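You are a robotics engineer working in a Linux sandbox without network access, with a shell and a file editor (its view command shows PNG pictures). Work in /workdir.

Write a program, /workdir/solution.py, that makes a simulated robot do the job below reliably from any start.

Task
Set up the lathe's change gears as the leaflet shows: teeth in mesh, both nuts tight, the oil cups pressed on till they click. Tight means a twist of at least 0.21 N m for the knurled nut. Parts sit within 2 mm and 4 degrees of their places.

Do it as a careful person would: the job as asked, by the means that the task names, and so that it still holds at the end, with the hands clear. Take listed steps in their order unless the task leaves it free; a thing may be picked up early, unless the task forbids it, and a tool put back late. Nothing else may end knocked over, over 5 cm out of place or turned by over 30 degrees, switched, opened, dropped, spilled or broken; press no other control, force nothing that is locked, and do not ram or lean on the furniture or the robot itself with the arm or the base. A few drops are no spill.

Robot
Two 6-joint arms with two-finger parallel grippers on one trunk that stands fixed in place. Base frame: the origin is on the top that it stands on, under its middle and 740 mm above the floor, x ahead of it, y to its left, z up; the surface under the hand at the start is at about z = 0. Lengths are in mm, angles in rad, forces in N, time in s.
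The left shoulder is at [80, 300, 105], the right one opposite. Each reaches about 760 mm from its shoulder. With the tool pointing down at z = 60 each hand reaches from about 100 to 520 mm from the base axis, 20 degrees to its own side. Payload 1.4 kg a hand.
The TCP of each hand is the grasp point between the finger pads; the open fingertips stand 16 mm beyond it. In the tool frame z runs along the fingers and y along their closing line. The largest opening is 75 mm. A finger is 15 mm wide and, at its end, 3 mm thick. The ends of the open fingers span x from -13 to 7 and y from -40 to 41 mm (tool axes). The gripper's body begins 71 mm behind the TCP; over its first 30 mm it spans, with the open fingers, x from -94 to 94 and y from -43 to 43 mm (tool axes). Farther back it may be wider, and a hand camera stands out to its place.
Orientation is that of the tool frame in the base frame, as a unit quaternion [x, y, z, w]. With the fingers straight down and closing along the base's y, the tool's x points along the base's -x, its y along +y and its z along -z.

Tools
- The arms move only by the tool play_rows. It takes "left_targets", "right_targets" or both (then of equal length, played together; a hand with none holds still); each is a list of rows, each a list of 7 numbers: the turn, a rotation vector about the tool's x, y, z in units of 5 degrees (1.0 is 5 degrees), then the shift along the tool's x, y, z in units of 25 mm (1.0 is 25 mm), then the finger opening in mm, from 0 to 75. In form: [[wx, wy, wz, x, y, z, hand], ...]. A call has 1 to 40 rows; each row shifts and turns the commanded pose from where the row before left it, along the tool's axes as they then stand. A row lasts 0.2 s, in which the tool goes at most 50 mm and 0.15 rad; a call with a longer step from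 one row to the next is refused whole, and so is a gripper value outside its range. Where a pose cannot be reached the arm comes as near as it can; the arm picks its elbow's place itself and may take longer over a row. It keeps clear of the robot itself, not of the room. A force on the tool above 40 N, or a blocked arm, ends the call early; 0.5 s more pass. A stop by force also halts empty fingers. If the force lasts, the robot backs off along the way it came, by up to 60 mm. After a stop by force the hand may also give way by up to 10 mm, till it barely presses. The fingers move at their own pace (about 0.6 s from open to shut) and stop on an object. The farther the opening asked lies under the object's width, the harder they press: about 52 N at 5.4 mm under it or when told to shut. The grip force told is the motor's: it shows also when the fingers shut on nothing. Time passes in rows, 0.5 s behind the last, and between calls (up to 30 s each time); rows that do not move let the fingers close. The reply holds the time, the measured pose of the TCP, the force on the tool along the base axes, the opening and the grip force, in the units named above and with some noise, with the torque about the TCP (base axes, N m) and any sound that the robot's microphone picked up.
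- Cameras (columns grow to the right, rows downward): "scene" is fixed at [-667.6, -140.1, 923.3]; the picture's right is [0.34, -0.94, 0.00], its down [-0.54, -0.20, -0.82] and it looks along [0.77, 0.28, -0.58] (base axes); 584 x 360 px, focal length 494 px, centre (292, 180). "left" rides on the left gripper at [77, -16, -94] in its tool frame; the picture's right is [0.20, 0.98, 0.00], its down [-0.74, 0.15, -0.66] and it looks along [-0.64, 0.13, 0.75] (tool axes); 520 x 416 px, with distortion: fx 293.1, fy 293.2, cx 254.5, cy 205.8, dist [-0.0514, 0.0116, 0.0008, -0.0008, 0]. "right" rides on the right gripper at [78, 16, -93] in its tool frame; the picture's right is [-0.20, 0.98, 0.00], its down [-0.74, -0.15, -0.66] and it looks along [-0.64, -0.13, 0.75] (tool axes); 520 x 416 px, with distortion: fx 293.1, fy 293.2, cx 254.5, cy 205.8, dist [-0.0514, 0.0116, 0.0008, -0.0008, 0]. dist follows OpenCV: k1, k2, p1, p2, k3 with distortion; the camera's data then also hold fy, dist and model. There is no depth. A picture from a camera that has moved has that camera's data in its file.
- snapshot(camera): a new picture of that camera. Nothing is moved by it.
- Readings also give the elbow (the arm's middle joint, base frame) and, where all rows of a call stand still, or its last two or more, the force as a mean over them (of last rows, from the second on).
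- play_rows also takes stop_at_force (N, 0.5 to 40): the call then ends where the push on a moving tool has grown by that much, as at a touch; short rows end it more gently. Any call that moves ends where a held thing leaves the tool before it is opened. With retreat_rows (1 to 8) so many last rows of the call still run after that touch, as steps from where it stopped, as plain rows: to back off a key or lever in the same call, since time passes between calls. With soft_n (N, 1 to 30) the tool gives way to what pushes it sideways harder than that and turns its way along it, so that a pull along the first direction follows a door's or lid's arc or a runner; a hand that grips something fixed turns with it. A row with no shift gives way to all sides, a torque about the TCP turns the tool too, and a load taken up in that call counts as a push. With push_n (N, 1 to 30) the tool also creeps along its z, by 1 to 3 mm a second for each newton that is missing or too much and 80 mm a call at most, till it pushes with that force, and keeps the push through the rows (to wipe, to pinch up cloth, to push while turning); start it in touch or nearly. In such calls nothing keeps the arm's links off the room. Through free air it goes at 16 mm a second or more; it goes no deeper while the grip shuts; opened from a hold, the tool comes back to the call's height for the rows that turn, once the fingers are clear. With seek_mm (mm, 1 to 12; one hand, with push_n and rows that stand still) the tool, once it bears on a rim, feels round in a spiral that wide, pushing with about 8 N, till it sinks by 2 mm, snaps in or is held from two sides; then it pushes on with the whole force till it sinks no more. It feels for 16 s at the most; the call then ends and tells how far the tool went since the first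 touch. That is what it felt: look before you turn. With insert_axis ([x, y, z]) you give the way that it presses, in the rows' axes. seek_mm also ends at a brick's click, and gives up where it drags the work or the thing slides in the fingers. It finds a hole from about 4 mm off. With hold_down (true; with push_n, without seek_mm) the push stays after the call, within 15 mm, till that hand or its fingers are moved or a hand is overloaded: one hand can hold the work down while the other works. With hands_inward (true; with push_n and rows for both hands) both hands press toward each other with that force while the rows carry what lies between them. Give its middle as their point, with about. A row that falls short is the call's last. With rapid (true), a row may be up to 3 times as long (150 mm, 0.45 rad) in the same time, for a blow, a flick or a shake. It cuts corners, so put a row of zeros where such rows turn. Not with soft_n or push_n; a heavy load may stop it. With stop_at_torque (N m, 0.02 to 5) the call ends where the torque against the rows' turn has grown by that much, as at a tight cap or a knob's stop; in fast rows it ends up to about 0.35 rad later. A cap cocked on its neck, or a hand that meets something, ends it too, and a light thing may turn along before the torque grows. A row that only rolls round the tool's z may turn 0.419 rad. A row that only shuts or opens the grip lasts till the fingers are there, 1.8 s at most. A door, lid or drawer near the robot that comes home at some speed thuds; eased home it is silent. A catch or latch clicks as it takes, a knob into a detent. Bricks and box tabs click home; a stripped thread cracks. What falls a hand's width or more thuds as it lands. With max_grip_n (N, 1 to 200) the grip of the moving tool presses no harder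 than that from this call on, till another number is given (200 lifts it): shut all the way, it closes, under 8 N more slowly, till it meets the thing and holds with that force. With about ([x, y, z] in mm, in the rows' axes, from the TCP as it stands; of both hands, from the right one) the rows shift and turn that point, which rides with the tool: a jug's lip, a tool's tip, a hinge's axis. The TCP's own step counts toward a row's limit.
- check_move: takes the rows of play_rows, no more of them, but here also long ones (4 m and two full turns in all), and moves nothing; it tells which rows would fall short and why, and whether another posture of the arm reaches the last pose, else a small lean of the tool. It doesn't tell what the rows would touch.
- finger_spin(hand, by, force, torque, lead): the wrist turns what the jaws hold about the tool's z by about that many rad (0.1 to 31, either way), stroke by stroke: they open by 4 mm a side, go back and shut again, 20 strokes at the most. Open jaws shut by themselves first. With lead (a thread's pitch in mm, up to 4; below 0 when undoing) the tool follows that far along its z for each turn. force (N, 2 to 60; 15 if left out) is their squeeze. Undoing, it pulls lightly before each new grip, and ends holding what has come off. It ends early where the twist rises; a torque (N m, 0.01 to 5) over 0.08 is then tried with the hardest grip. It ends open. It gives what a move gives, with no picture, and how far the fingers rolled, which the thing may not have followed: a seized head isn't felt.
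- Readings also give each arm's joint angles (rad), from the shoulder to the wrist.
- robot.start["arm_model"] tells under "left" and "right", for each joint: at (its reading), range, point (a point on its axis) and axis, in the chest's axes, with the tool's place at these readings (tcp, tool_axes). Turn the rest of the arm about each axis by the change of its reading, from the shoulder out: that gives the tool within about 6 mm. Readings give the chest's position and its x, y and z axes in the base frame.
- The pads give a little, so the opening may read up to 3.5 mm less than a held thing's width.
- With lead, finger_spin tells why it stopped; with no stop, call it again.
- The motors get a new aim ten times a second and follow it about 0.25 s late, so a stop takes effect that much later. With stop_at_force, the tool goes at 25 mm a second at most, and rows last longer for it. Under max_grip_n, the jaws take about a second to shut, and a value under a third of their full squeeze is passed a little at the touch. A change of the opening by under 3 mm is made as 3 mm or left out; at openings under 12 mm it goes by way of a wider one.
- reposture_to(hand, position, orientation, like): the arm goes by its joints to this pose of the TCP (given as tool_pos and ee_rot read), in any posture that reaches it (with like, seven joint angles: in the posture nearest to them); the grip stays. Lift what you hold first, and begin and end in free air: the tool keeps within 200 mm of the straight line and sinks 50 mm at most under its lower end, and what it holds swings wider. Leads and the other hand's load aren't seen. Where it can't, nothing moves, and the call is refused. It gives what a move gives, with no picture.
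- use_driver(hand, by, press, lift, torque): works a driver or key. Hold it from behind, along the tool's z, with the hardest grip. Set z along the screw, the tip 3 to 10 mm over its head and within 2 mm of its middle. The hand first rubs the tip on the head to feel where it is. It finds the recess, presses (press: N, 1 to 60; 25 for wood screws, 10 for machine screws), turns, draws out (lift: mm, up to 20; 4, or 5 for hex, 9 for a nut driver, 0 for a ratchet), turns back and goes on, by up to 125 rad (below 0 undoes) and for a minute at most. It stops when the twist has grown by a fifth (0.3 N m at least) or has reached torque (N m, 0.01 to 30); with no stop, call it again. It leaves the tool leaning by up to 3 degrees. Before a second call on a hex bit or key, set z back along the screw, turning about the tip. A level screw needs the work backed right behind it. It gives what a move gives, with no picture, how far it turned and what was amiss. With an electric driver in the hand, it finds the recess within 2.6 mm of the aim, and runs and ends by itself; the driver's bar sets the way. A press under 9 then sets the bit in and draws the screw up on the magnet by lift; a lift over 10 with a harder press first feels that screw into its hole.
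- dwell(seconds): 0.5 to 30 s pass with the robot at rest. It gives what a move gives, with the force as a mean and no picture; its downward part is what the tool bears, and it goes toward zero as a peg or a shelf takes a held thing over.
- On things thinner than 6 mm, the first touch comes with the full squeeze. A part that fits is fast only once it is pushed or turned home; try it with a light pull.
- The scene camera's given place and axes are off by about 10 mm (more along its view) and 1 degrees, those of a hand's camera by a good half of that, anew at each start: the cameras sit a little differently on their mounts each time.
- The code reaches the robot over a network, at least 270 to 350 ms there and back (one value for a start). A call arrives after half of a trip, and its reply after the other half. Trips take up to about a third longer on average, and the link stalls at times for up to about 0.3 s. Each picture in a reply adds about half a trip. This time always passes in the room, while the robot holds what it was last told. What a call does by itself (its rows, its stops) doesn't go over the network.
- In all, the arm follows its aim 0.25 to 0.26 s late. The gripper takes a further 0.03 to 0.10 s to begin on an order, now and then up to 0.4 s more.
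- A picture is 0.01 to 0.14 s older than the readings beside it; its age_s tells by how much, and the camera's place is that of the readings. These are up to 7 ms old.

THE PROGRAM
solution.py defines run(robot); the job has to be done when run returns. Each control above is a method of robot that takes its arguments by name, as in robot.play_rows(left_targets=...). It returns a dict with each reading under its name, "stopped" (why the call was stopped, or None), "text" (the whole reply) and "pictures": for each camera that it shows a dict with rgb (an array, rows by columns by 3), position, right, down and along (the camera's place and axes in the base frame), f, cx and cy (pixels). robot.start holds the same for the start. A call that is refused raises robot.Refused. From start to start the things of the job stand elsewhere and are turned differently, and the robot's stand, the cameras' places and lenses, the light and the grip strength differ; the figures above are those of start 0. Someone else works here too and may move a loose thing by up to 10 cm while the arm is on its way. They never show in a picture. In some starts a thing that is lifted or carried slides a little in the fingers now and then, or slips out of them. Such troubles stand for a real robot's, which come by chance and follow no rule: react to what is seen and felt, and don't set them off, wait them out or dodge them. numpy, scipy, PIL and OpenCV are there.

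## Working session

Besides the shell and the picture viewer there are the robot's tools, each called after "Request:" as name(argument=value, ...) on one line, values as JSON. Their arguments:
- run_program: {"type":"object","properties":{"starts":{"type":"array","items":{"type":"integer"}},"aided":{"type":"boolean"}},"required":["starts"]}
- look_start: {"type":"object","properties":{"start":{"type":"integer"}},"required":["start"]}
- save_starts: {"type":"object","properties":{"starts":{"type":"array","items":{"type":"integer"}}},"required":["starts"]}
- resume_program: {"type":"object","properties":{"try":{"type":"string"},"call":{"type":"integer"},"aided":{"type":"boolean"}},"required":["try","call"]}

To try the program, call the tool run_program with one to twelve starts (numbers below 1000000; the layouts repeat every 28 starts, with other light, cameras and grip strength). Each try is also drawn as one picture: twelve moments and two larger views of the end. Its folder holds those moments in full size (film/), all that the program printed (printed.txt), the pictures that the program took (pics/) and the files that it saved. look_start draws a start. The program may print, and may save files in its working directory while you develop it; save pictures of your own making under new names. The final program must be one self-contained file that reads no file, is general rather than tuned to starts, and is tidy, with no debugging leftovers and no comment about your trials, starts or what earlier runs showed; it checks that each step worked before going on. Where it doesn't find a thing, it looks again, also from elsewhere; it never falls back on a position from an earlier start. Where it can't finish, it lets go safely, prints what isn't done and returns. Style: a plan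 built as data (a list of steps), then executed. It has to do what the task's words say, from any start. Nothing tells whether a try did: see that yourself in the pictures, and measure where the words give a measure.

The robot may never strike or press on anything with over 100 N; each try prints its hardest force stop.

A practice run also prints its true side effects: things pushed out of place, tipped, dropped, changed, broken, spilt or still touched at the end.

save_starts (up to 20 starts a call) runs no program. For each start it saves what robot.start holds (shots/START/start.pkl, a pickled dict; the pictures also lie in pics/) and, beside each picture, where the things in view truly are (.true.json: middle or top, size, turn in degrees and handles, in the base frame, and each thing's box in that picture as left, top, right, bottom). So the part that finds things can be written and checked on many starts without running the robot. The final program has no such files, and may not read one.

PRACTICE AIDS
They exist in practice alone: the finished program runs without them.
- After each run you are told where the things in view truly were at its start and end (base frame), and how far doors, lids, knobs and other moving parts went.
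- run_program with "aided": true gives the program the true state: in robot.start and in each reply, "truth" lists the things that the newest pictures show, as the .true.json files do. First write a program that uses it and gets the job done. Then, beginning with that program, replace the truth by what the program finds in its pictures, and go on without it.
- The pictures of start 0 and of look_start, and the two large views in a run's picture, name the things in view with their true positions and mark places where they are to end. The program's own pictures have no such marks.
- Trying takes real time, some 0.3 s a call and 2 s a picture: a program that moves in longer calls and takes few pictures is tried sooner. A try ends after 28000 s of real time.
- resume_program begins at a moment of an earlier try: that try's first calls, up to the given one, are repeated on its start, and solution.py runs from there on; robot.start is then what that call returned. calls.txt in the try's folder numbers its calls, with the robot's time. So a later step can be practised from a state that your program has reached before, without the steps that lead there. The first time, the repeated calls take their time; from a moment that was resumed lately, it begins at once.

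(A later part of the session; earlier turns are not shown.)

```bash
cd /workdir && cat src/04_room.py src/05_belief.py src/06_arm.py
```

```text
# ---------------------------------------------------------------- room to move

def balls_along(start, end, radius):
    """A row of overlapping balls: x, y, z, radius."""
    count = int(np.linalg.norm(np.subtract(end, start)) / (1.3 * radius)) + 2
    return np.c_[np.linspace(start, end, count), np.full(count, radius)]


# Sections of a finger: z, half thickness, far edge, near edge.
FINGER_SECTIONS = ((14, 1.8, -7, 7), (8, 2.3, -12, 8), (1, 2.7, -18, 9), (-7, 3.2, -24, 9), (-16, 4.5, -31, 9),
                   (-27, 6.5, -39, 9), (-40, 9, -49, 10), (-60, 13, -95, 10))
FINGER_BALLS = np.vstack([balls_along((far + half, half, z), (near - half, half, z), half)
                          for z, half, far, near in FINGER_SECTIONS])
BODY_BALLS = np.vstack([balls_along((-74, y, -92), (-5, y, -92), 23) for y in (-21, 21)]
                       + [balls_along((-44, 0, -115), (-44, 0, -185), 31)])
CAMERA_BALLS = np.vstack([[(85, 16, -103, 21)], balls_along((0, 0, -125), (72, 14, -118), 13)])


def hand_balls(gap, camera_side):
    """The hand in its own frame. Parts far from the fingertips are less sure, and so made larger."""
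    finger = FINGER_BALLS + [0, gap / 2, 0, 0]
    balls = np.vstack([finger, finger * [1, -1, 1, 1], BODY_BALLS, CAMERA_BALLS * [1, camera_side, 1, 1]])
    balls[:, 3] += 0.05 * (14 - balls[:, 2])
    return balls


def placed(frame, balls):
    return np.c_[apply(frame, balls[:, :3]), balls[:, 3]]


@functools.cache
def thing_balls(kind):
    points = outline(kind, UP * 1000, teeth=False)[0][::2] if kind.slab else np.vstack(solids(kind))
    return np.c_[points, np.full(len(points), 2.0)]


def blocks_of(kind, frame):
    """A thing as rounded blocks: the frame of the middle, then three half sides and the corner radius."""
    blocks = [(frame @ pose((x, 0, (top + bottom) / 2)), (0, 0, (top - bottom) / 2, radius))
              for x, radius, bottom, top, _ in kind.rounds if top > bottom]
    if kind.slab:
        bottom, top, (_, _, corner), (length, width, _) = kind.slab
        blocks.append((frame @ pose(UP * (top + bottom) / 2), (length - corner, width - corner, (top - bottom) / 2, corner)))
    return blocks


def rod(start, end, radius):
    """A round block from one point to another."""
    way = np.subtract(end, start)
    axes = Rotation.align_vectors([way], [UP])[0].as_matrix()
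    return pose(np.add(start, end) / 2, axes), (0, 0, np.linalg.norm(way) / 2 + radius / 3, radius)


class Room:
    """Blocks to keep away from."""

    def __init__(self, blocks):
        self.inward = np.array([inverse(frame)[:3] for frame, _ in blocks])
        self.sizes = np.array([size for _, size in blocks], float)

    def clearance(self, balls):
        """The least distance between the balls and the blocks."""
        local = self.inward[:, :, :3] @ balls[:, :3].T + self.inward[:, :, 3:]
        beyond = np.abs(local) - self.sizes[:, :3, None]
        sideways = np.hypot(*np.maximum(beyond[:, :2], 0).swapaxes(0, 1)) - self.sizes[:, 3:]
        return (np.hypot(np.maximum(sideways, 0), np.maximum(beyond[:, 2], 0)) - balls[:, 3]).min()


# ---------------------------------------------------------------- what is believed

class Belief:
    """One Kalman filter over the errors of both arms and the places of all things."""

    def __init__(self):
        self.mean, self.spread = np.zeros(0), np.zeros((0, 0))

    def add(self, sigmas):
        slot = slice(len(self.mean), len(self.mean) + len(sigmas))
        self.mean, self.spread = np.pad(self.mean, (0, len(sigmas))), np.pad(self.spread, (0, len(sigmas)))
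        self.forget(slot, sigmas)
        return slot

    def forget(self, slot, sigmas):
        self.mean[slot] = self.spread[slot] = self.spread[:, slot] = 0
        self.spread[slot, slot] = np.diag(np.square(sigmas))

    def learn(self, slopes, noise, information, pull):
        shared = self.spread @ slopes.T
        gain = shared @ np.linalg.inv(np.eye(len(pull)) + information @ (slopes @ shared + noise))
        self.mean += gain @ pull
        self.spread -= gain @ information @ shared.T
        self.spread = (self.spread + self.spread.T) / 2


class Thing:
    """A thing on the table, in a hand or on the plate."""

    RESTING = (0.003, 0.003, 0.2, 20, 20, 0.3)
    UNSURE = (0.003, 0.003, 0.3, 50, 50, 0.3)

    def __init__(self, belief, kind, frame, sigmas=RESTING):
        self.belief, self.kind, self.anchor = belief, kind, frame
        self.trust, self.seen_from, self.tried = 0.0, np.inf, []
        self.slot = belief.add(sigmas)

    @property
    def frame(self):
        return nudged(self.anchor, self.belief.mean[self.slot])

    def put(self, frame, sigmas=RESTING):
        self.anchor = frame
        self.belief.forget(self.slot, sigmas)


# ---------------------------------------------------------------- one arm

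class Failure(Exception):
    """A step did not work."""


class Stopped(Failure):
    """The robot ended a move early."""


class Arm:
    """An arm with its camera: where it truly is, and how to move it there."""

    FRICTION = np.array([0.0035, 0.0035, 0.0035, 0.0105, 0.008, 0.0075])        # rad, without load
    TRAIL = np.array([0, 0, 0, 0.6, 0.6, 0.6])      # rows by which a joint is slower than the first three
    FINEST = np.array([0.001, 0.0015, 0.002, 0.002, 0.002, 0.004])
    PLAY = (0.002, 0.0025, 0.0025, 0.003, 0.003, 0.003)
    STIFFNESS = np.array([85, 85, 85, 42, 13, 15])      # N m / rad

    def __init__(self, robot, side, belief):
        self.robot, self.side, self.belief = robot, side, belief
        self.chain = Chain(robot.start["arm_model"][side], np.array(robot.start["chest position"]))
        self.offsets, self.play_slot = belief.add([0.015] * 3 + [0.05] * 3), belief.add(self.PLAY)
        self.sag, self.load_sag = belief.add([0.003, 0.005, 0.02, 0.02]), belief.add([0.003, 0.004, 0.01, 0.01])
        self.stand, self.wrist = belief.add([0.015] * 3 + [12] * 3), belief.add([0.04] * 3 + [4] * 3)
        self.held, self.in_hand, self.width = None, np.eye(4), 0.0
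        # Whatever the joints' errors, the readings place the hand about right in the middle of its reach.
        middle = pose(self.chain.base * [1, 1, 0] + (330, 0, 60), hand_axes(0, 0))
        self.q = self.chain.joints(middle)
        belief.learn(self.slopes(middle[:3, 3])[3:], np.zeros((3, 3)), np.eye(3) / 4 ** 2, np.zeros(3))
        self.read(robot.start)
        self.command, self.push, self.opening = self.q.copy(), 0.0, min(self.gap, 75.0)
        self.told_mount = inverse(self.chain.forward(self.q)) @ camera_of(robot.start["pictures"][side])
        self.mount, self.practised, self.resting, self.clicks = self.told_mount, False, False, 0
        self.rest_bearing, self.rest_height = self.bearing(self.tool[:3, 3]), max(self.tool[2, 3], 160)

    def read(self, reply):
        told = pose(reply[self.side + "_tool_pos"], Rotation.from_quat(reply[self.side + "_ee_rot"]).as_matrix())
        q = self.chain.joints(told)
        self.q = np.array(reply[self.side + "_joint angles"])[Chain.MOVING] if q is None else q
        self.gap, self.reply = reply[self.side + "_finger_gap"], reply

    # ---- where it truly is

    def torques(self, q):
        """What the arm's own weight and its load put on joints two to five (N m)."""
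        tool, points, axes = self.chain.links(q)
        middles = np.array([points[1] + points[2], points[2] + points[3], 2 * points[4], points[5] + tool[:3, 3]]) / 2
        levers = np.cross(np.vstack([middles, tool[:3, 3]])[None] - points[1:5, None], UP * -0.0098)
        moments = np.einsum("jmk,jk->jm", levers, axes[1:5])
        carried = np.array([[1, 1, 0.5, 0.8], [0, 1, 0.5, 0.8], [0, 0, 0.5, 0.8], [0, 0, 0, 0.8]])
        return (moments[:, :4] * carried).sum(1), moments[:, 4] * (self.held.kind.mass if self.held else 0)

    def bend(self, q):
        mean, (own, load) = self.belief.mean, self.torques(q)
        return mean[self.offsets] + np.r_[0, mean[self.sag] * own + mean[self.load_sag] * load, 0]

    def footing(self):
        foot = pose(self.chain.base)
        return twisted(foot, self.belief.mean[self.stand]) @ inverse(foot)

    def tool_at(self, q):
        return self.footing() @ twisted(self.chain.forward(q + self.bend(q)), self.belief.mean[self.wrist])

    @property
    def tool(self):
        return self.tool_at(self.q + self.belief.mean[self.play_slot])

    def joints_for(self, tool):
        """The readings at which the fingers truly stand at this pose; None if out of reach."""
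        flange = inverse(self.footing()) @ tool @ inverse(twisted(np.eye(4), self.belief.mean[self.wrist]))
        bent = self.chain.joints(flange)
        return None if bent is None else bent - self.bend(bent - self.belief.mean[self.offsets])

    def slopes(self, origin):
        """How the hand's pose, taken about a point, changes with each number of the belief."""
        def screws(axes, points):
            return np.vstack([axes.T, np.cross(axes, origin - points).T])

        def body(frame):
            return np.hstack([screws(frame[:3, :3].T, frame[:3, 3]), np.vstack([np.zeros((3, 3)), frame[:3, :3]])])
        _, points, axes = self.chain.links(self.q + self.bend(self.q))
        joints, (own, load) = screws(axes, points), self.torques(self.q)
        slopes = np.zeros((6, len(self.belief.mean)))
        slopes[:, self.offsets] = slopes[:, self.play_slot] = joints
        slopes[:, self.sag], slopes[:, self.load_sag] = joints[:, 1:5] * own, joints[:, 1:5] * load
        slopes[:, self.stand], slopes[:, self.wrist] = body(pose(self.chain.base)), body(self.tool)
        return slopes

    def balls(self, q, gap, loaded=True):
        """The hand, what it holds and the forearm, at these readings."""
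        tool, points, axes = self.chain.links(q + self.bend(q))
        footing = self.footing()
        tool, points = footing @ twisted(tool, self.belief.mean[self.wrist]), apply(footing, points)
        parts = [placed(tool, hand_balls(gap, np.sign(self.mount[1, 3]))), balls_along(points[2], points[3], 45),
                 np.r_[points[4], 50][None]]
        if self.held and loaded:
            parts.append(placed(tool @ self.in_hand, thing_balls(self.held.kind)))
        return np.vstack(parts)

    def blocks(self):
        """The whole arm as it stands, as something to keep away from."""
        tool, points, _ = self.chain.links(self.q)
        rods = [(points[1], points[2], 45), (points[2], points[3], 45), (points[4], apply(tool, (-44, 0, -60)), 60),
                apply(tool, [(-20, 0, -70), (0, 0, 5)]).tolist() + [45], apply(tool, [(0, 0, -120), (85, 0, -105)]).tolist() + [40]]
        return [rod(*each) for each in rods]

    def bearing(self, point):
        """The direction in which a point lies from the arm's base."""
        return np.arctan2(point[1] - self.chain.base[1], point[0] - self.chain.base[0])

    def distance(self, point):
        return np.linalg.norm(point[:2] - self.chain.base[:2])

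    # ---- its camera

    def find_mount(self, data):
        """Learns from the fingers in a picture how the camera sits; tells whether they showed well."""
        mount, quality = find_mount(Picture(data, self.told_mount), self.gap)
        if quality > 0.5:
            self.mount = mount
        return quality > 0.5

    def snapshot(self):
        data = self.robot.snapshot(camera=self.side)["pictures"][self.side]
        q = self.chain.joints(camera_of(data) @ inverse(self.told_mount))
        self.q = self.q if q is None else q
        return data

    def develop(self, data):
        picture = Picture(data, self.tool @ self.mount)
        mask_hand(picture, self.tool, self.gap)
        return picture

    # ---- moving

    def row(self, twist):
        return [float(value) for value in np.r_[twist[:3] / np.radians(5), twist[3:] / 25, self.opening]]

    def play(self, path, then_open=None, **options):
        """Commands a row for each set of joint angles, more where one is too far, and then an opening."""
        self.resting = False
        path = [self.command] + [q for start, end in zip([self.command, *path], path)
                                 for q in self.steps(start, end, 48, 0.147)]
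        rows = [self.row(twist_between(self.chain.forward(a), self.chain.forward(b))) for a, b in zip(path, path[1:])]
        if then_open is not None:
            self.opening = float(np.clip(then_open, 0, 75))
            rows, path = rows + [self.row(np.zeros(6))], path + path[-1:]
        for first in range(0, len(rows), 40):
            try:
                self.read(self.robot.play_rows(**{self.side + "_targets": rows[first:first + 40]}, **options))
            except self.robot.Refused as refusal:
                raise Failure(f"a move was refused: {refusal}") from refusal
            self.belief.forget(self.play_slot, self.PLAY)
            self.command = np.array(path[:first + 41][-1])
            self.clicks += len(re.findall("heard.*(snap|click)", self.reply["text"]))
            if self.reply["stopped"]:
                self.command, self.push = self.q.copy(), 0.0
                raise Stopped(self.reply["stopped"])

    def give(self, q, force):
        """How far the soft joints must be sent beyond q to press with a force (N, base axes)."""
        tool, points, axes = self.chain.links(q)
        return np.cross(axes, tool[:3, 3] - points) @ force / 1000 / self.STIFFNESS

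    def bearing_down(self, q, push):
        """The same for carrying the load and pushing down."""
        return self.give(q, UP * ((9.8 * self.held.kind.mass if self.held else 0.0) - push))

    def dead_band(self, q):
        """By how much friction keeps each joint behind its command."""
        return self.FRICTION + 0.0022 * np.r_[0, np.abs(sum(self.torques(q))[:2]), 0, 0, 0]

    def steps(self, start, end, pace, swing):
        """Rows' worth of joint angles from one set to another, each at most pace mm and swing rad."""
        tools = [self.chain.forward(q) for q in np.linspace(start, end, 5)]
        twists = np.array([twist_between(a, b) for a, b in zip(tools, tools[1:])]) * 4
        count = int(np.linalg.norm(twists.reshape(-1, 2, 3) / [[swing], [pace]], axis=2).max()) + 1
        return list(np.linspace(start, end, count + 1)[1:])

    def go(self, stations, pace=30.0, push=0.0, free=True, **options):
        """Moves through sets of joint angles, leading each joint by its friction; free tells that nothing is touched."""
        lead, aims, exact = np.zeros(6), [], pace < 25
        for start, end in zip([self.q, *stations], stations):
            lead = np.where(np.abs(end - start) > self.FINEST, np.sign(end - start), lead)
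            path = self.steps(start, end, pace, min(0.14, pace / 120))
            beyond = lead * self.dead_band(end) + self.bearing_down(end, push)
            aims += [q + beyond + self.TRAIL * (path[0] - start) * exact for q in path]
        self.push = push
        self.play(aims + [stations[-1] + beyond], **options)
        if free:
            self.track_command(stations[-1] - self.q, lead, exact)

    def lean(self, q, push):
        """Presses down with a force (N) on what the hand touches at these joint angles."""
        self.push = push
        self.play([q + self.bearing_down(q, push)] * 2)

    def track_command(self, shortfall, lead, exact):
        """What friction does not explain of a shortfall shows that the command is not where it was thought to be."""
        doubt = (np.where(lead, 0.35, 1.3) * self.dead_band(self.q) + 0.003) * (1 if exact else 2.5)
        self.command -= shortfall - np.clip(shortfall, -doubt, doubt) * (1 - 0.3 * np.abs(lead) * exact)

    def within_reach(self, tool, margin=0.03):
        """The readings for a pose, or None if it is too near the arm's limits."""
        q = self.joints_for(tool)
        return q if self.chain.margin(q) >= margin else None

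    def reach(self, tool):
        q = self.within_reach(tool, 0.0)
        if q is None:
            raise Failure(f"the {self.side} hand cannot reach {np.round(tool[:3, 3])}")
        return q

    def line(self, end, start=None):
        """Joint angles along a straight line of the hand."""
        start = self.tool if start is None else start
        twist = nudge_between(start, end)
        count = int(max(np.linalg.norm(twist[3:]) / 25, np.linalg.norm(twist[:3]) / 0.2)) + 1
        return [self.reach(nudged(start, twist * (k + 1) / count)) for k in range(count)]

    def settle(self, tool, within, height_within):
        """Nudges the hand until it stands at a pose, urging on the joints that stick."""
        urge = np.zeros(6)
        for attempt in range(5):
            miss = nudge_between(self.tool_at(self.q), tool) * [30, 30, 15, 1, 1, within / height_within]
            if np.linalg.norm(miss) < within * (1 + 0.15 * attempt):
                break
            before, goal = self.q, self.reach(tool)
            self.go([goal + urge], pace=6.0)
            stuck = (np.abs(self.q - before) < 0.3 * np.abs(goal - before)) & (np.abs(goal - self.q) > self.FINEST)
            urge = stuck * (urge + (0.1 * self.dead_band(goal) + 0.001) * np.sign(goal - before))

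    @property
    def holds(self):
        """Whether the fingers are shut on something as wide as what they went for."""
        return self.opening == 0 and -4 < self.gap - self.width < 2.5

    def release(self, opening):
        """Stops pushing and opens the fingers."""
        self.push = 0.0
        self.play([self.q], then_open=opening)
```

```bash
cd /workdir && cat src/07_bench.py src/08_route.py
```

```text
# ---------------------------------------------------------------- the bench and what is seen on it

@dataclass
class Sighting:
    merit: float
    kind: Kind
    frame: np.ndarray


def gap_between(first, second):
    """The level distance between the middles of two things or sightings."""
    return np.linalg.norm((apply(first.frame, first.kind.middle) - apply(second.frame, second.kind.middle))[:2])


def footprint(thing):
    """The middles and the radius of circles that a thing or a sighting covers on the table."""
    kind = thing.kind
    if not lies(thing.frame):
        return apply(thing.frame, [kind.middle])[:, :2], kind.girth
    radius = min(kind.rounds[-1][1], kind.height / 2)
    return apply(thing.frame, np.outer(np.linspace(radius, kind.height - radius, 3), UP))[:, :2], radius


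def overlap(first, second):
    """By how much two things or sightings would be in each other's way."""
    (these, this), (those, that) = footprint(first), footprint(second)
    return this + that - np.linalg.norm(these[:, None] - those, axis=2).min()


class Bench:
    """The arms and the things, kept up to date from pictures."""

    FIT_NOISE = spread_of(0.002, 0.002, 0.15, 0.25)
    SIGHT = 450.0       # how far from a hand's camera parts are sought
    TRUSTED, SURE = 0.3, 0.6
    SPOTS = grid(np.arange(-100, 701, 20), np.arange(-700, 701, 20), 0)

    def __init__(self, robot, wanted):
        self.robot, self.belief, self.wanted = robot, Belief(), list(wanted)
        self.arms = [Arm(robot, side, self.belief) for side in ("left", "right")]
        self.main = self.plate = self.rack = self.last_known = None
        self.loose, self.fitted, self.fixtures = [], [], [(MAST, np.eye(4))]
        self.toppled, self.searches = set(), 0      # the kinds of which a part may lie on its side; searches in vain
        self.woods = {"scene": [], "left": [], "right": []}
        self.bare = np.zeros((41, 71), np.uint8)    # the spots at which the wooden top has been seen

    @property
    def helper(self):
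        return self.arms[self.main is self.arms[0]]

    def standing(self, but=None):
        """Kind and frame of the things that stay where they are."""
        plate = [] if self.plate in (None, but) else [(PLATE, self.plate.frame)]
        return plate + [(kind, self.plate.frame @ place) for kind, place in self.fitted] + self.fixtures

    def carried(self, but=None):
        return [(arm.held.kind, arm.tool @ arm.in_hand) for arm in self.arms if arm.held not in (None, but)]

    def shapes(self, but=None):
        """Kind and frame of every known thing that is not in a hand."""
        loose = [(thing.kind, thing.frame) for thing in self.loose if thing is not but and thing.trust > self.TRUSTED]
        ribs = [(RIB, upright(*thing.frame[:2, 3], 0, yaw_of(self.rack))) for thing in self.loose
                if thing.kind is WASHER and self.on_rack(thing.frame[:3, 3])]
        return self.standing(but) + loose + ribs

    def candidates(self, kind, trust=TRUSTED):
        things = [thing for thing in self.loose if thing.kind is kind and thing.trust > trust]
        return sorted(things, key=lambda thing: -thing.trust)

    def lose(self, kind, point):
        """Notes that a part went missing near a point, and may have fallen over."""
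        self.last_known = point * [1, 1, 0]
        self.toppled.add(kind)

    def at_stud(self, thing):
        """Whether a stud stands where a thing or a sighting would be."""
        middles, radius = footprint(thing)
        studs = apply(self.plate.frame, [(x, 0, 0) for x in STUDS.values()])[:, :2]
        return np.linalg.norm(middles[:, None] - studs, axis=2).min() < max(12, radius + 4)

    def on_rack(self, point):
        return (np.abs(apply(inverse(self.rack), point)[:2]) < (165, 38)).all()

    def table_spots(self):
        """The spots that lie well inside the top's edge, each with whether it has been seen bare."""
        bare = cv2.erode(self.bare, disc(3)).ravel() > 0
        edge = cv2.convexHull(self.SPOTS[bare, :2].astype(np.float32))
        return [(spot, seen) for spot, seen in zip(self.SPOTS, bare)
                if edge is not None and cv2.pointPolygonTest(edge, spot[:2].tolist(), True) > 45]

    def level_for(self, kind, point):
        """The height of what a part lies on at this place."""
        if (np.abs(apply(inverse(self.plate.frame), point)[:2]) < (108, 52)).all():
            return PLATE.slab[1]
        return RACK_TOP if kind in (BAR, WASHER) and self.on_rack(point) else 0.0

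    # ---- pictures

    def look(self, arm):
        """A picture from a hand's camera, or from the scene camera if there is no arm."""
        if arm:
            picture = arm.develop(arm.snapshot())
        else:
            data = self.robot.snapshot(camera="scene")["pictures"]["scene"]
            picture = Picture(data, camera_of(data))
        for other in self.arms:
            points = other.chain.links(other.q)[1]
            foot = points[0] * [1, 1, 0]
            picture.cover_balls(balls_along(foot, points[1], 40))
            picture.cover([foot + grid((-45, 45), (-112, 112), 4)], grow=2)
            if other is not arm:
                picture.cover_balls(np.vstack([other.balls(other.q, other.gap), balls_along(points[1], points[2], 45)]))
        woods, tint = self.woods[arm.side if arm else "scene"], picture.wood_tint()
        woods += [] if tint is None else [tint]
        picture.wood = np.median(woods, axis=0) if woods else WOOD
        return picture

    @staticmethod
    def in_front(picture, kind, frame, shapes):
        """Those of the shapes that may hide some of a thing."""
        def off_sight(other, place):
            way = frame[:3, 3] - picture.eye
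            share = np.clip((place[:3, 3] - picture.eye) @ way / (way @ way), 0, 1)
            return np.linalg.norm(place[:3, 3] - picture.eye - share * way) - other.radius - other.height
        return [shape for shape in shapes if off_sight(*shape) < kind.radius]

    def share_in_view(self, picture, kind, frame, shapes):
        middle = apply(frame, kind.middle)
        points = 0.7 * apply(frame, np.vstack(solids(kind))) + 0.3 * middle
        shown = picture.shows(points)
        for other, place in self.in_front(picture, kind, frame, shapes):
            shown &= ~hides(other, place, points, picture.eye, 0.5)
        return shown.mean()

    # ---- finding parts

    def guesses(self, picture, kind):
        """Scores and frames of what has a kind's colour and silhouette, or its edges where one is known to be."""
        found = []
        for thing in self.candidates(kind):
            middle = apply(thing.frame, kind.middle)
            if np.linalg.norm(middle - picture.eye) < 190 and picture.shows(middle[None])[0]:
                frame, quality = self.homed(picture, kind, thing.frame)
                found += [(0.6, frame)] if quality > (0.7 if kind.slab else 0.53) else []
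        if kind is BAR:
            frame, score = vote_bar([picture], upright(*picture.eye[:2]), self.SIGHT)
            frame = self.rested(picture, kind, shifted(frame, UP * RACK_TOP))
            return found + ([(score, frame), (score, self.homed(picture, kind, frame)[0])] if score > 0.3 else [])
        for frame in blots(picture, kind, self.SIGHT):
            found.append(match(picture, kind, self.rested(picture, kind, frame), kind.radius / 2 + 6))
            if kind in self.toppled and kind in ROLLING and np.linalg.norm(frame[:3, 3] - picture.eye) < 360:
                found += self.lying_guesses(picture, kind, frame)
        return found

    def homed(self, picture, kind, frame):
        """The frame slid over the table to where the picture has a part's edges, and the share of them found."""
        starts = [shifted(frame, shift) for shift in ((0, 0, 0), (4, 0, 0), (-4, 0, 0), (0, 4, 0), (0, -4, 0))]
        others = self.in_front(picture, kind, frame, self.standing() + self.carried())
        fit = fit_best(picture, kind, starts, spread_of(0.01, 0.05, 5, 1), (10, 6, 4, 2, 2), others)
        return nudged(frame, nudge_between(frame, fit.frame) * [0, 0, 1, 1, 1, 0]), fit.quality * min(fit.count / 25, 1)

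    def lying_guesses(self, picture, kind, blot):
        """The same for a part on its side; of one whose ends look alike, with its top toward the main arm."""
        def attempt(heading):
            frame = shifted(laid(kind, blot[:3, 3], heading), UP * 2)
            frame = shifted(frame, UP * (kind.middle[2] - apply(frame, kind.middle)[2]))
            return match(picture, kind, self.rested(picture, kind, frame), kind.height / 3 + 6)
        turns = np.arange(-4, 12 if kind is BUSHING else 4) + 0.5
        rough = sorted(map(attempt, self.main.bearing(blot[:3, 3]) + np.pi + turns * np.pi / 8), key=lambda each: -each[0])
        return [max([first] + [attempt(pointing(first[1]) + more) for more in (0.13, -0.13)], key=lambda each: each[0])
                for first in rough[:4] if first[0] > 0.3]

    def rested(self, picture, kind, frame):
        """The frame slid along the line of sight until the thing lies on something."""
        middle = apply(frame, kind.middle)
        rise = middle[2] - underside(kind, frame) if lies(frame) else kind.middle[2]
        for level in (PLATE.slab[1], RACK_TOP, 0.0):
            place = picture.on_level(picture.project(middle), level + rise)[0]
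            if self.level_for(kind, place) == level:
                break
        return shifted(frame, place - middle)

    def sightings(self, picture):
        """The wanted parts that a picture shows; of two in one place, the likelier."""
        found, kept, solid = [], [], self.standing() + self.carried()
        for kind in set(self.wanted):
            for score, frame in self.guesses(picture, kind):
                if (score > 0.3 and not self.at_stud(Sighting(score, kind, frame))
                        and self.share_in_view(picture, kind, frame, solid) > 0.6):
                    fit = fit_thing(picture, kind, frame, spread_of(0.01, 0.15 if lies(frame) else 0.05, 4, 1), (4, 3, 2, 2),
                                    self.in_front(picture, kind, frame, solid))
                    if lies(frame):
                        score, frame = 0.9 * score, laid(kind, apply(frame, kind.middle), pointing(fit.frame), underside(kind, frame))
                    found.append(Sighting(score * fit.quality * min(fit.count / 25, 1), kind, frame))
        for sighting in sorted(found, key=lambda each: -each.merit):
            if sighting.merit > (0.35 if lies(sighting.frame) else 0.22) and not any(overlap(sighting, other) > 4 for other in kept):
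                kept.append(sighting)
        return kept

    def review(self, picture):
        """Brings the loose parts up to date with a picture; returns those that it shows."""
        unseen, seen, near = list(self.loose), [], np.linalg.norm(self.SPOTS - picture.eye, axis=1) < 600
        self.bare |= (near & (picture.sample("wood", self.SPOTS) > 0.5)).reshape(self.bare.shape)
        for sighting in self.sightings(picture):
            distance = np.linalg.norm(sighting.frame[:3, 3] - picture.eye)
            near = [thing for thing in unseen if thing.kind is sighting.kind
                    and gap_between(thing, sighting) < 10 + 0.04 * max(distance, thing.seen_from)]
            thing = min(near, key=lambda each: gap_between(each, sighting), default=None)
            if thing:
                unseen.remove(thing)
            elif sighting.merit < 0.45 and any(other.trust > self.SURE and gap_between(other, sighting) < other.kind.radius + 5
                                               for other in unseen):
                continue
            else:
                thing = Thing(self.belief, sighting.kind, sighting.frame)
            if distance < max(1.2 * thing.seen_from, 220):
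                reverse = thing.kind in (SPACER, CUP) and thing.frame[:3, 2] @ sighting.frame[:3, 2] < -0.5
                thing.put(end_for_end(thing.kind, sighting.frame) if reverse else sighting.frame)
                thing.seen_from = distance
            thing.trust = min(thing.trust + sighting.merit * min(1, 350 / distance), 1.5)
            seen.append(thing)
        for thing in unseen:
            distance = np.linalg.norm(thing.frame[:3, 3] - picture.eye)
            if any(overlap(thing, other) > 8 for other in seen):
                thing.trust -= 200 / distance
            elif distance < 420 and self.share_in_view(picture, thing.kind, thing.frame,
                                                       self.shapes(thing) + self.carried()) > 0.9:
                thing.trust -= (200 / distance) ** 2
        self.loose = seen + [thing for thing in unseen if thing.trust > 0]
        return seen

    # ---- measuring

    def expectation(self, arm, thing):
        """How a thing's place in the camera's view depends on the belief, and how unsure it is."""
        slopes = -arm.slopes(thing.frame[:3, 3])
        slopes[:, thing.slot] = np.eye(6)
        return slopes, slopes @ self.belief.spread @ slopes.T + self.FIT_NOISE

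    def learn(self, arm, picture, thing, fit):
        sight = thing.frame[:3, 3] - picture.eye
        along = np.r_[0, 0, 0, sight * np.linalg.norm(sight) * 0.15 / (picture.focal[0] * thing.kind.radius)]
        self.belief.learn(self.expectation(arm, thing)[0], self.FIT_NOISE + np.outer(along, along), fit.information,
                          fit.information @ nudge_between(thing.frame, fit.frame) + fit.pull)
        picture.camera = arm.tool @ arm.mount

    def fit(self, arm, picture, thing, starts, reaches):
        others = self.in_front(picture, thing.kind, starts[0], self.shapes(thing) + self.carried())
        return fit_best(picture, thing.kind, starts, self.expectation(arm, thing)[1], reaches, others)

    def measure_part(self, arm, picture, thing):
        """Learns exactly where a part is that a review has just shown; tells whether its edges agreed."""
        starts = [thing.frame @ pose((slide, 0, 0)) for slide in ((0, 4, -4, 8, -8) if thing.kind.slab else (0,))]
        fit = self.fit(arm, picture, thing, starts, (8, 5, 3, 2, 2))
        if fit.quality > 0.45 and thing.kind.teeth:
            thing.put(thing.frame @ upright(0, 0, 0, yaw_of(inverse(thing.frame) @ fit.frame)))
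        if fit.quality > 0.45:
            self.learn(arm, picture, thing, fit)
            if thing.kind is CUP and CUP in self.toppled and self.wrong_way_round(picture, thing.frame):
                thing.put(end_for_end(CUP, thing.frame))
        return fit.quality > 0.45

    @staticmethod
    def wrong_way_round(picture, frame):
        """Whether a cup shows its dark bore where its top should be, or its top where the bore should."""
        facing = unit(apply(inverse(frame), picture.eye) - CUP.middle)[2]
        middle, rim = (apply(frame, np.vstack([ring(0, radius, CUP.height if facing > 0 else 1, np.arange(12) * np.pi / 6)[0]
                                               for radius in radii])) for radii in ((1, 2, 3), (5, 6)))
        if abs(facing) < 0.35 or not picture.shows(np.vstack([middle, rim])).all():
            return False
        return (np.percentile(picture.brightness(middle), 25) - np.median(picture.brightness(rim)) < -0.6) == (facing > 0)

    def measure_plate(self, arm, picture):
        """Learns from the plate where it is expected; tells whether it was there."""
        frame = self.plate.frame
        around = [shifted(frame, direction(way) * 7) for way in np.arange(4) * np.pi / 2]
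        for starts, reaches in (([frame], (5, 3, 2, 2)), ([frame, *around], (16, 12, 8, 5, 3, 2, 2))):
            fit = self.fit(arm, picture, self.plate, starts, reaches)
            if fit.count < 20:
                break
            if fit.quality > 0.52 + 9 / fit.count:
                self.learn(arm, picture, self.plate, fit)
                return True
        return False

    def ways_round(self, frame):
        """A frame of the plate and the reverse one with the same studs; once that is settled, only the right one."""
        ways = [frame, frame @ upright(2 * STUDS["B"], 0, 0, np.pi)]
        return [max(ways, key=lambda way: way[:3, 0] @ self.plate.frame[:3, 0])] if self.main else ways

    def recognise_plate(self, arm, picture):
        """Seeks the plate near where it is expected; tells whether it was found, and for sure which way round."""
        frame, score = vote_plate([picture], self.plate.frame, 120)
        leans = [pose(rotation=turn(lean)) for lean in 0.06 * np.array([(0, 0, 0), (1, 0, 0), (-1, 0, 0), (0, 1, 0), (0, -1, 0)])]
        for _ in range(4):
            starts = [way @ lean for way in self.ways_round(frame) for lean in leans]
            frame = self.fit(arm, picture, self.plate, starts, (16, 12, 8, 5, 3, 2, 2)).frame
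        fits = [self.fit(arm, picture, self.plate, [way], (8, 5, 3, 2, 2)) for way in self.ways_round(frame)]
        *others, fit = sorted(fits, key=lambda each: each.quality)
        if score < 0.2 or fit.count < 80 or fit.quality < max([0.55] + [other.quality + 0.1 for other in others]):
            return False
        if self.main in (None, arm):
            self.plate.put(upright(*fit.frame[:2, 3], 0, yaw_of(fit.frame)), Thing.UNSURE)
        self.learn(arm, picture, self.plate, fit)
        return True

    def measure_held(self, arm, picture):
        """Learns how a part sits in the fingers. Returns how far it has slid in them; None if it does not show well."""
        def shows(points):
            local = apply(inverse(tool), points)
            return picture.shows(points) | before_fingers(local, arm.mount[:3, 3], arm.gap) & picture.frames(points)
        tool, kind = arm.tool, arm.held.kind
        frame, pads = tool @ arm.in_hand, tool[:3, 1]
        lever = adjoint(shifted(tool @ pose((0, 0, 10)), -frame[:3, 3]))
        spread = lever @ np.diag(np.square([0.008, 0.012, 0.008, 2 if kind.slab else 0.8, 0.4, 0.6])) @ lever.T
        fit = fit_best(picture, kind, [frame], spread, (6, 4, 3, 2, 2), shows=shows)
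        if fit.quality < 0.85:
            across = unit(np.cross(pads, apply(frame, kind.middle) - picture.eye))
            starts = [shifted(frame, across * aside + np.cross(across, pads) * deeper)
                      for aside in np.arange(-12, 13, 3) for deeper in (0, -5, 5)]
            other = fit_best(picture, kind, starts, spread, (6, 4, 3, 2, 2), shows=shows)
            moved = abs((other.frame - fit.frame)[:3, 3] @ across) > 2
            fit = other if other.quality > fit.quality + (0.08 if moved else 0.2) else fit
        if fit.quality < 0.45:
            return None
        arm.in_hand = inverse(tool) @ fit.frame
        return np.linalg.norm((fit.frame - frame)[:3, 3])

    def height_on_stud(self, picture, kind, axis, lowest, highest):
        """How high a picture shows a part on a stud's axis; None if it does not show it there."""
        others, fits = self.standing() + self.carried(), []
        for height in np.arange(lowest, highest, 2.5):
            frame = axis @ upright(0, 0, height)
            points = 0.8 * apply(frame, np.vstack(solids(kind))) + 0.2 * apply(frame, kind.middle)
            if picture.sample(kind.colour, points).sum() > 0.3 * picture.shows(points).sum():
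                fits.append(fit_thing(picture, kind, frame, spread_of(0.01, 0.01, 0.3, 2), (4, 3, 2, 2), others))
        best = max(fits, key=lambda fit: fit.quality * fit.count / (fit.count + 10), default=None)
        return (inverse(axis) @ best.frame)[2, 3] if best and best.quality > 0.5 else None


# ---------------------------------------------------------------- ways through the room

class Router:
    """Finds clear ways for one arm among the things as they now stand."""

    LEVEL = 118.0       # nothing but the leaflet and the robot stands as high
    # Ways to get up there within the arm's reach: lean outward (rad) and shift outward (mm).
    EXITS = ((0, 0), (0.15, 0), (0, -50), (0.3, 0), (0, 50), (0.15, -110), (0.5, 0), (0.15, 90), (0.3, -200), (0.4, 130))

    def __init__(self, bench, arm, but=None, alone=False):
        self.arm = arm
        blocks = [block for shape in bench.shapes(but) for block in blocks_of(*shape)]
        for other in bench.arms:
            blocks += [] if other is arm else stand_blocks(other) + ([] if alone else other.blocks())
        self.room, self.body = Room(blocks), Room(stand_blocks(arm) + TRUNK)
        self.doubt = 0 if arm.practised else 12

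    def clearance(self, q, gap, loaded=True):
        """How far the arm keeps from the things, the table and the robot's own keep-out zone."""
        balls = self.arm.balls(q, gap, loaded)
        wide = placed(self.arm.chain.forward(q), hand_balls(75, np.sign(self.arm.mount[1, 3])))
        large = balls[balls[:, 3] > 5]
        return min(self.room.clearance(balls), (large[:, 2] - large[:, 3]).min() + 6, self.body.clearance(wide) + 5)

    def clear(self, stations, gap, margin):
        return all(self.clearance(q, gap) >= margin for q in stations)

    def lowest(self, q, gap):
        balls = self.arm.balls(q, gap)
        return (balls[:, 2] - balls[:, 3]).min()

    def exits(self, q, gap):
        """Up to three clear ways from q to the travelling level, the plainest first."""
        arm, tool, found = self.arm, self.arm.tool_at(q), []
        rise = self.LEVEL + self.doubt - self.lowest(q, gap)
        if rise < 3:
            return [[q]]
        margin = min(5, self.clearance(q, gap) - 1)
        outward, knee = direction(arm.bearing(tool[:3, 3])), shifted(tool, UP * min(rise / 2, 15))
        for lean, shift in self.EXITS:
            top = nudged(tool, np.r_[np.cross(outward, UP) * lean, outward * shift + UP * (rise + 30 * lean)])
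            if arm.within_reach(top) is not None:
                with contextlib.suppress(Failure):
                    way = [q] + (arm.line(knee, tool) if arm.within_reach(knee) is not None else [])
                    way += arm.line(top, arm.tool_at(way[-1]))
                    if self.clear(way[1:], gap, margin):
                        found.append(way)
            if len(found) == 3:
                break
        return found

    def crossing(self, stations, gap):
        """Whether the joints may sweep from station to station at the travelling level."""
        margin = min(10 + self.doubt, self.clearance(stations[0], gap) - 1, self.clearance(stations[-1], gap) - 1)
        for start, end in zip(stations, stations[1:]):
            count = int(np.abs((end - start) * [500, 400, 300, 200, 200, 120]).max() / 20) + 1
            for q in np.linspace(start, end, count + 1)[1:]:
                if self.clearance(q, gap) < margin or self.lowest(q, gap) < self.LEVEL - 10:
                    return False
        return True

    def detours(self, start, end):
        """Stations between two others: none, or with the hand drawn in and up."""
        yield []
        for radius, z, tilt in ((210, 200, 0.35), (155, 190, 0.2), (150, 175, 0.05)):
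            for shares in ((0.5,), (0, 1)):
                bearings = [self.arm.chain.signs[0] * (start[0] + (end[0] - start[0]) * share) for share in shares]
                stations = [self.arm.within_reach(lookout(self.arm, bearing, radius, z, tilt)) for bearing in bearings]
                yield stations if all(q is not None for q in stations) else []

    def route(self, goal, gap):
        """Stations from where the arm is to the goal; None if there is no clear way."""
        arm, end = self.arm, self.arm.tool_at(goal)
        if np.linalg.norm((end - arm.tool)[:2, 3]) < 50 and np.abs(goal - arm.q).max() < 0.7:
            with contextlib.suppress(Failure):
                way = arm.line(end)
                if self.clear(way, gap, min(5, self.clearance(arm.q, gap) - 1, self.clearance(goal, gap) - 1)):
                    return way
        ways = list(itertools.product(self.exits(arm.q, gap), self.exits(goal, gap)))
        for choices in zip(*(self.detours(out[-1], back[-1]) for out, back in ways)):
            for (out, back), vias in zip(ways, choices):
                if self.crossing([out[-1], *vias, back[-1]], gap):
                    return out[1:] + vias + back[::-1]
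        return None

    def travel(self, tools, margin=4.0):
        """Goes to the first of these poses that has a clear way to it; tells whether one had."""
        gap = max(self.arm.gap, self.arm.opening)
        for tool in tools:
            goal = self.arm.within_reach(tool)
            if goal is not None and self.clearance(goal, gap) >= margin + self.doubt:
                way = self.route(goal, gap)
                if way:
                    self.arm.go(way)
                    return True
        return False


def stand_blocks(arm):
    foot = arm.chain.base * [1, 1, 0]
    return [(pose(foot + UP * 75), (0, 0, 75, 63)), (pose(foot + UP * 4), (38, 105, 4, 0))]


TRUNK = [(pose(UP * 75), (0, 0, 75, 42))]


def views(arm, point, distance, turns=(0, 0.4, -0.4, 0.8, -0.8, 1.3, -1.3), tilts=(0.22, 0.05, 0.45, 0.7, 0.95, -0.25)):
    """Poses from which the hand's camera sees a point in front of its fingers."""
    for turned, tilt in sorted(itertools.product(turns, tilts),
                               key=lambda pair: turns.index(pair[0]) + tilts.index(pair[1])):
        axes = hand_axes(arm.bearing(point) + turned, tilt)
        yield pose(point - axes[:, 2] * distance, axes)


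def lookout(arm, bearing, radius, z, tilt):
    return pose(arm.chain.base * [1, 1, 0] + direction(bearing) * radius + UP * z, hand_axes(bearing, tilt))
```

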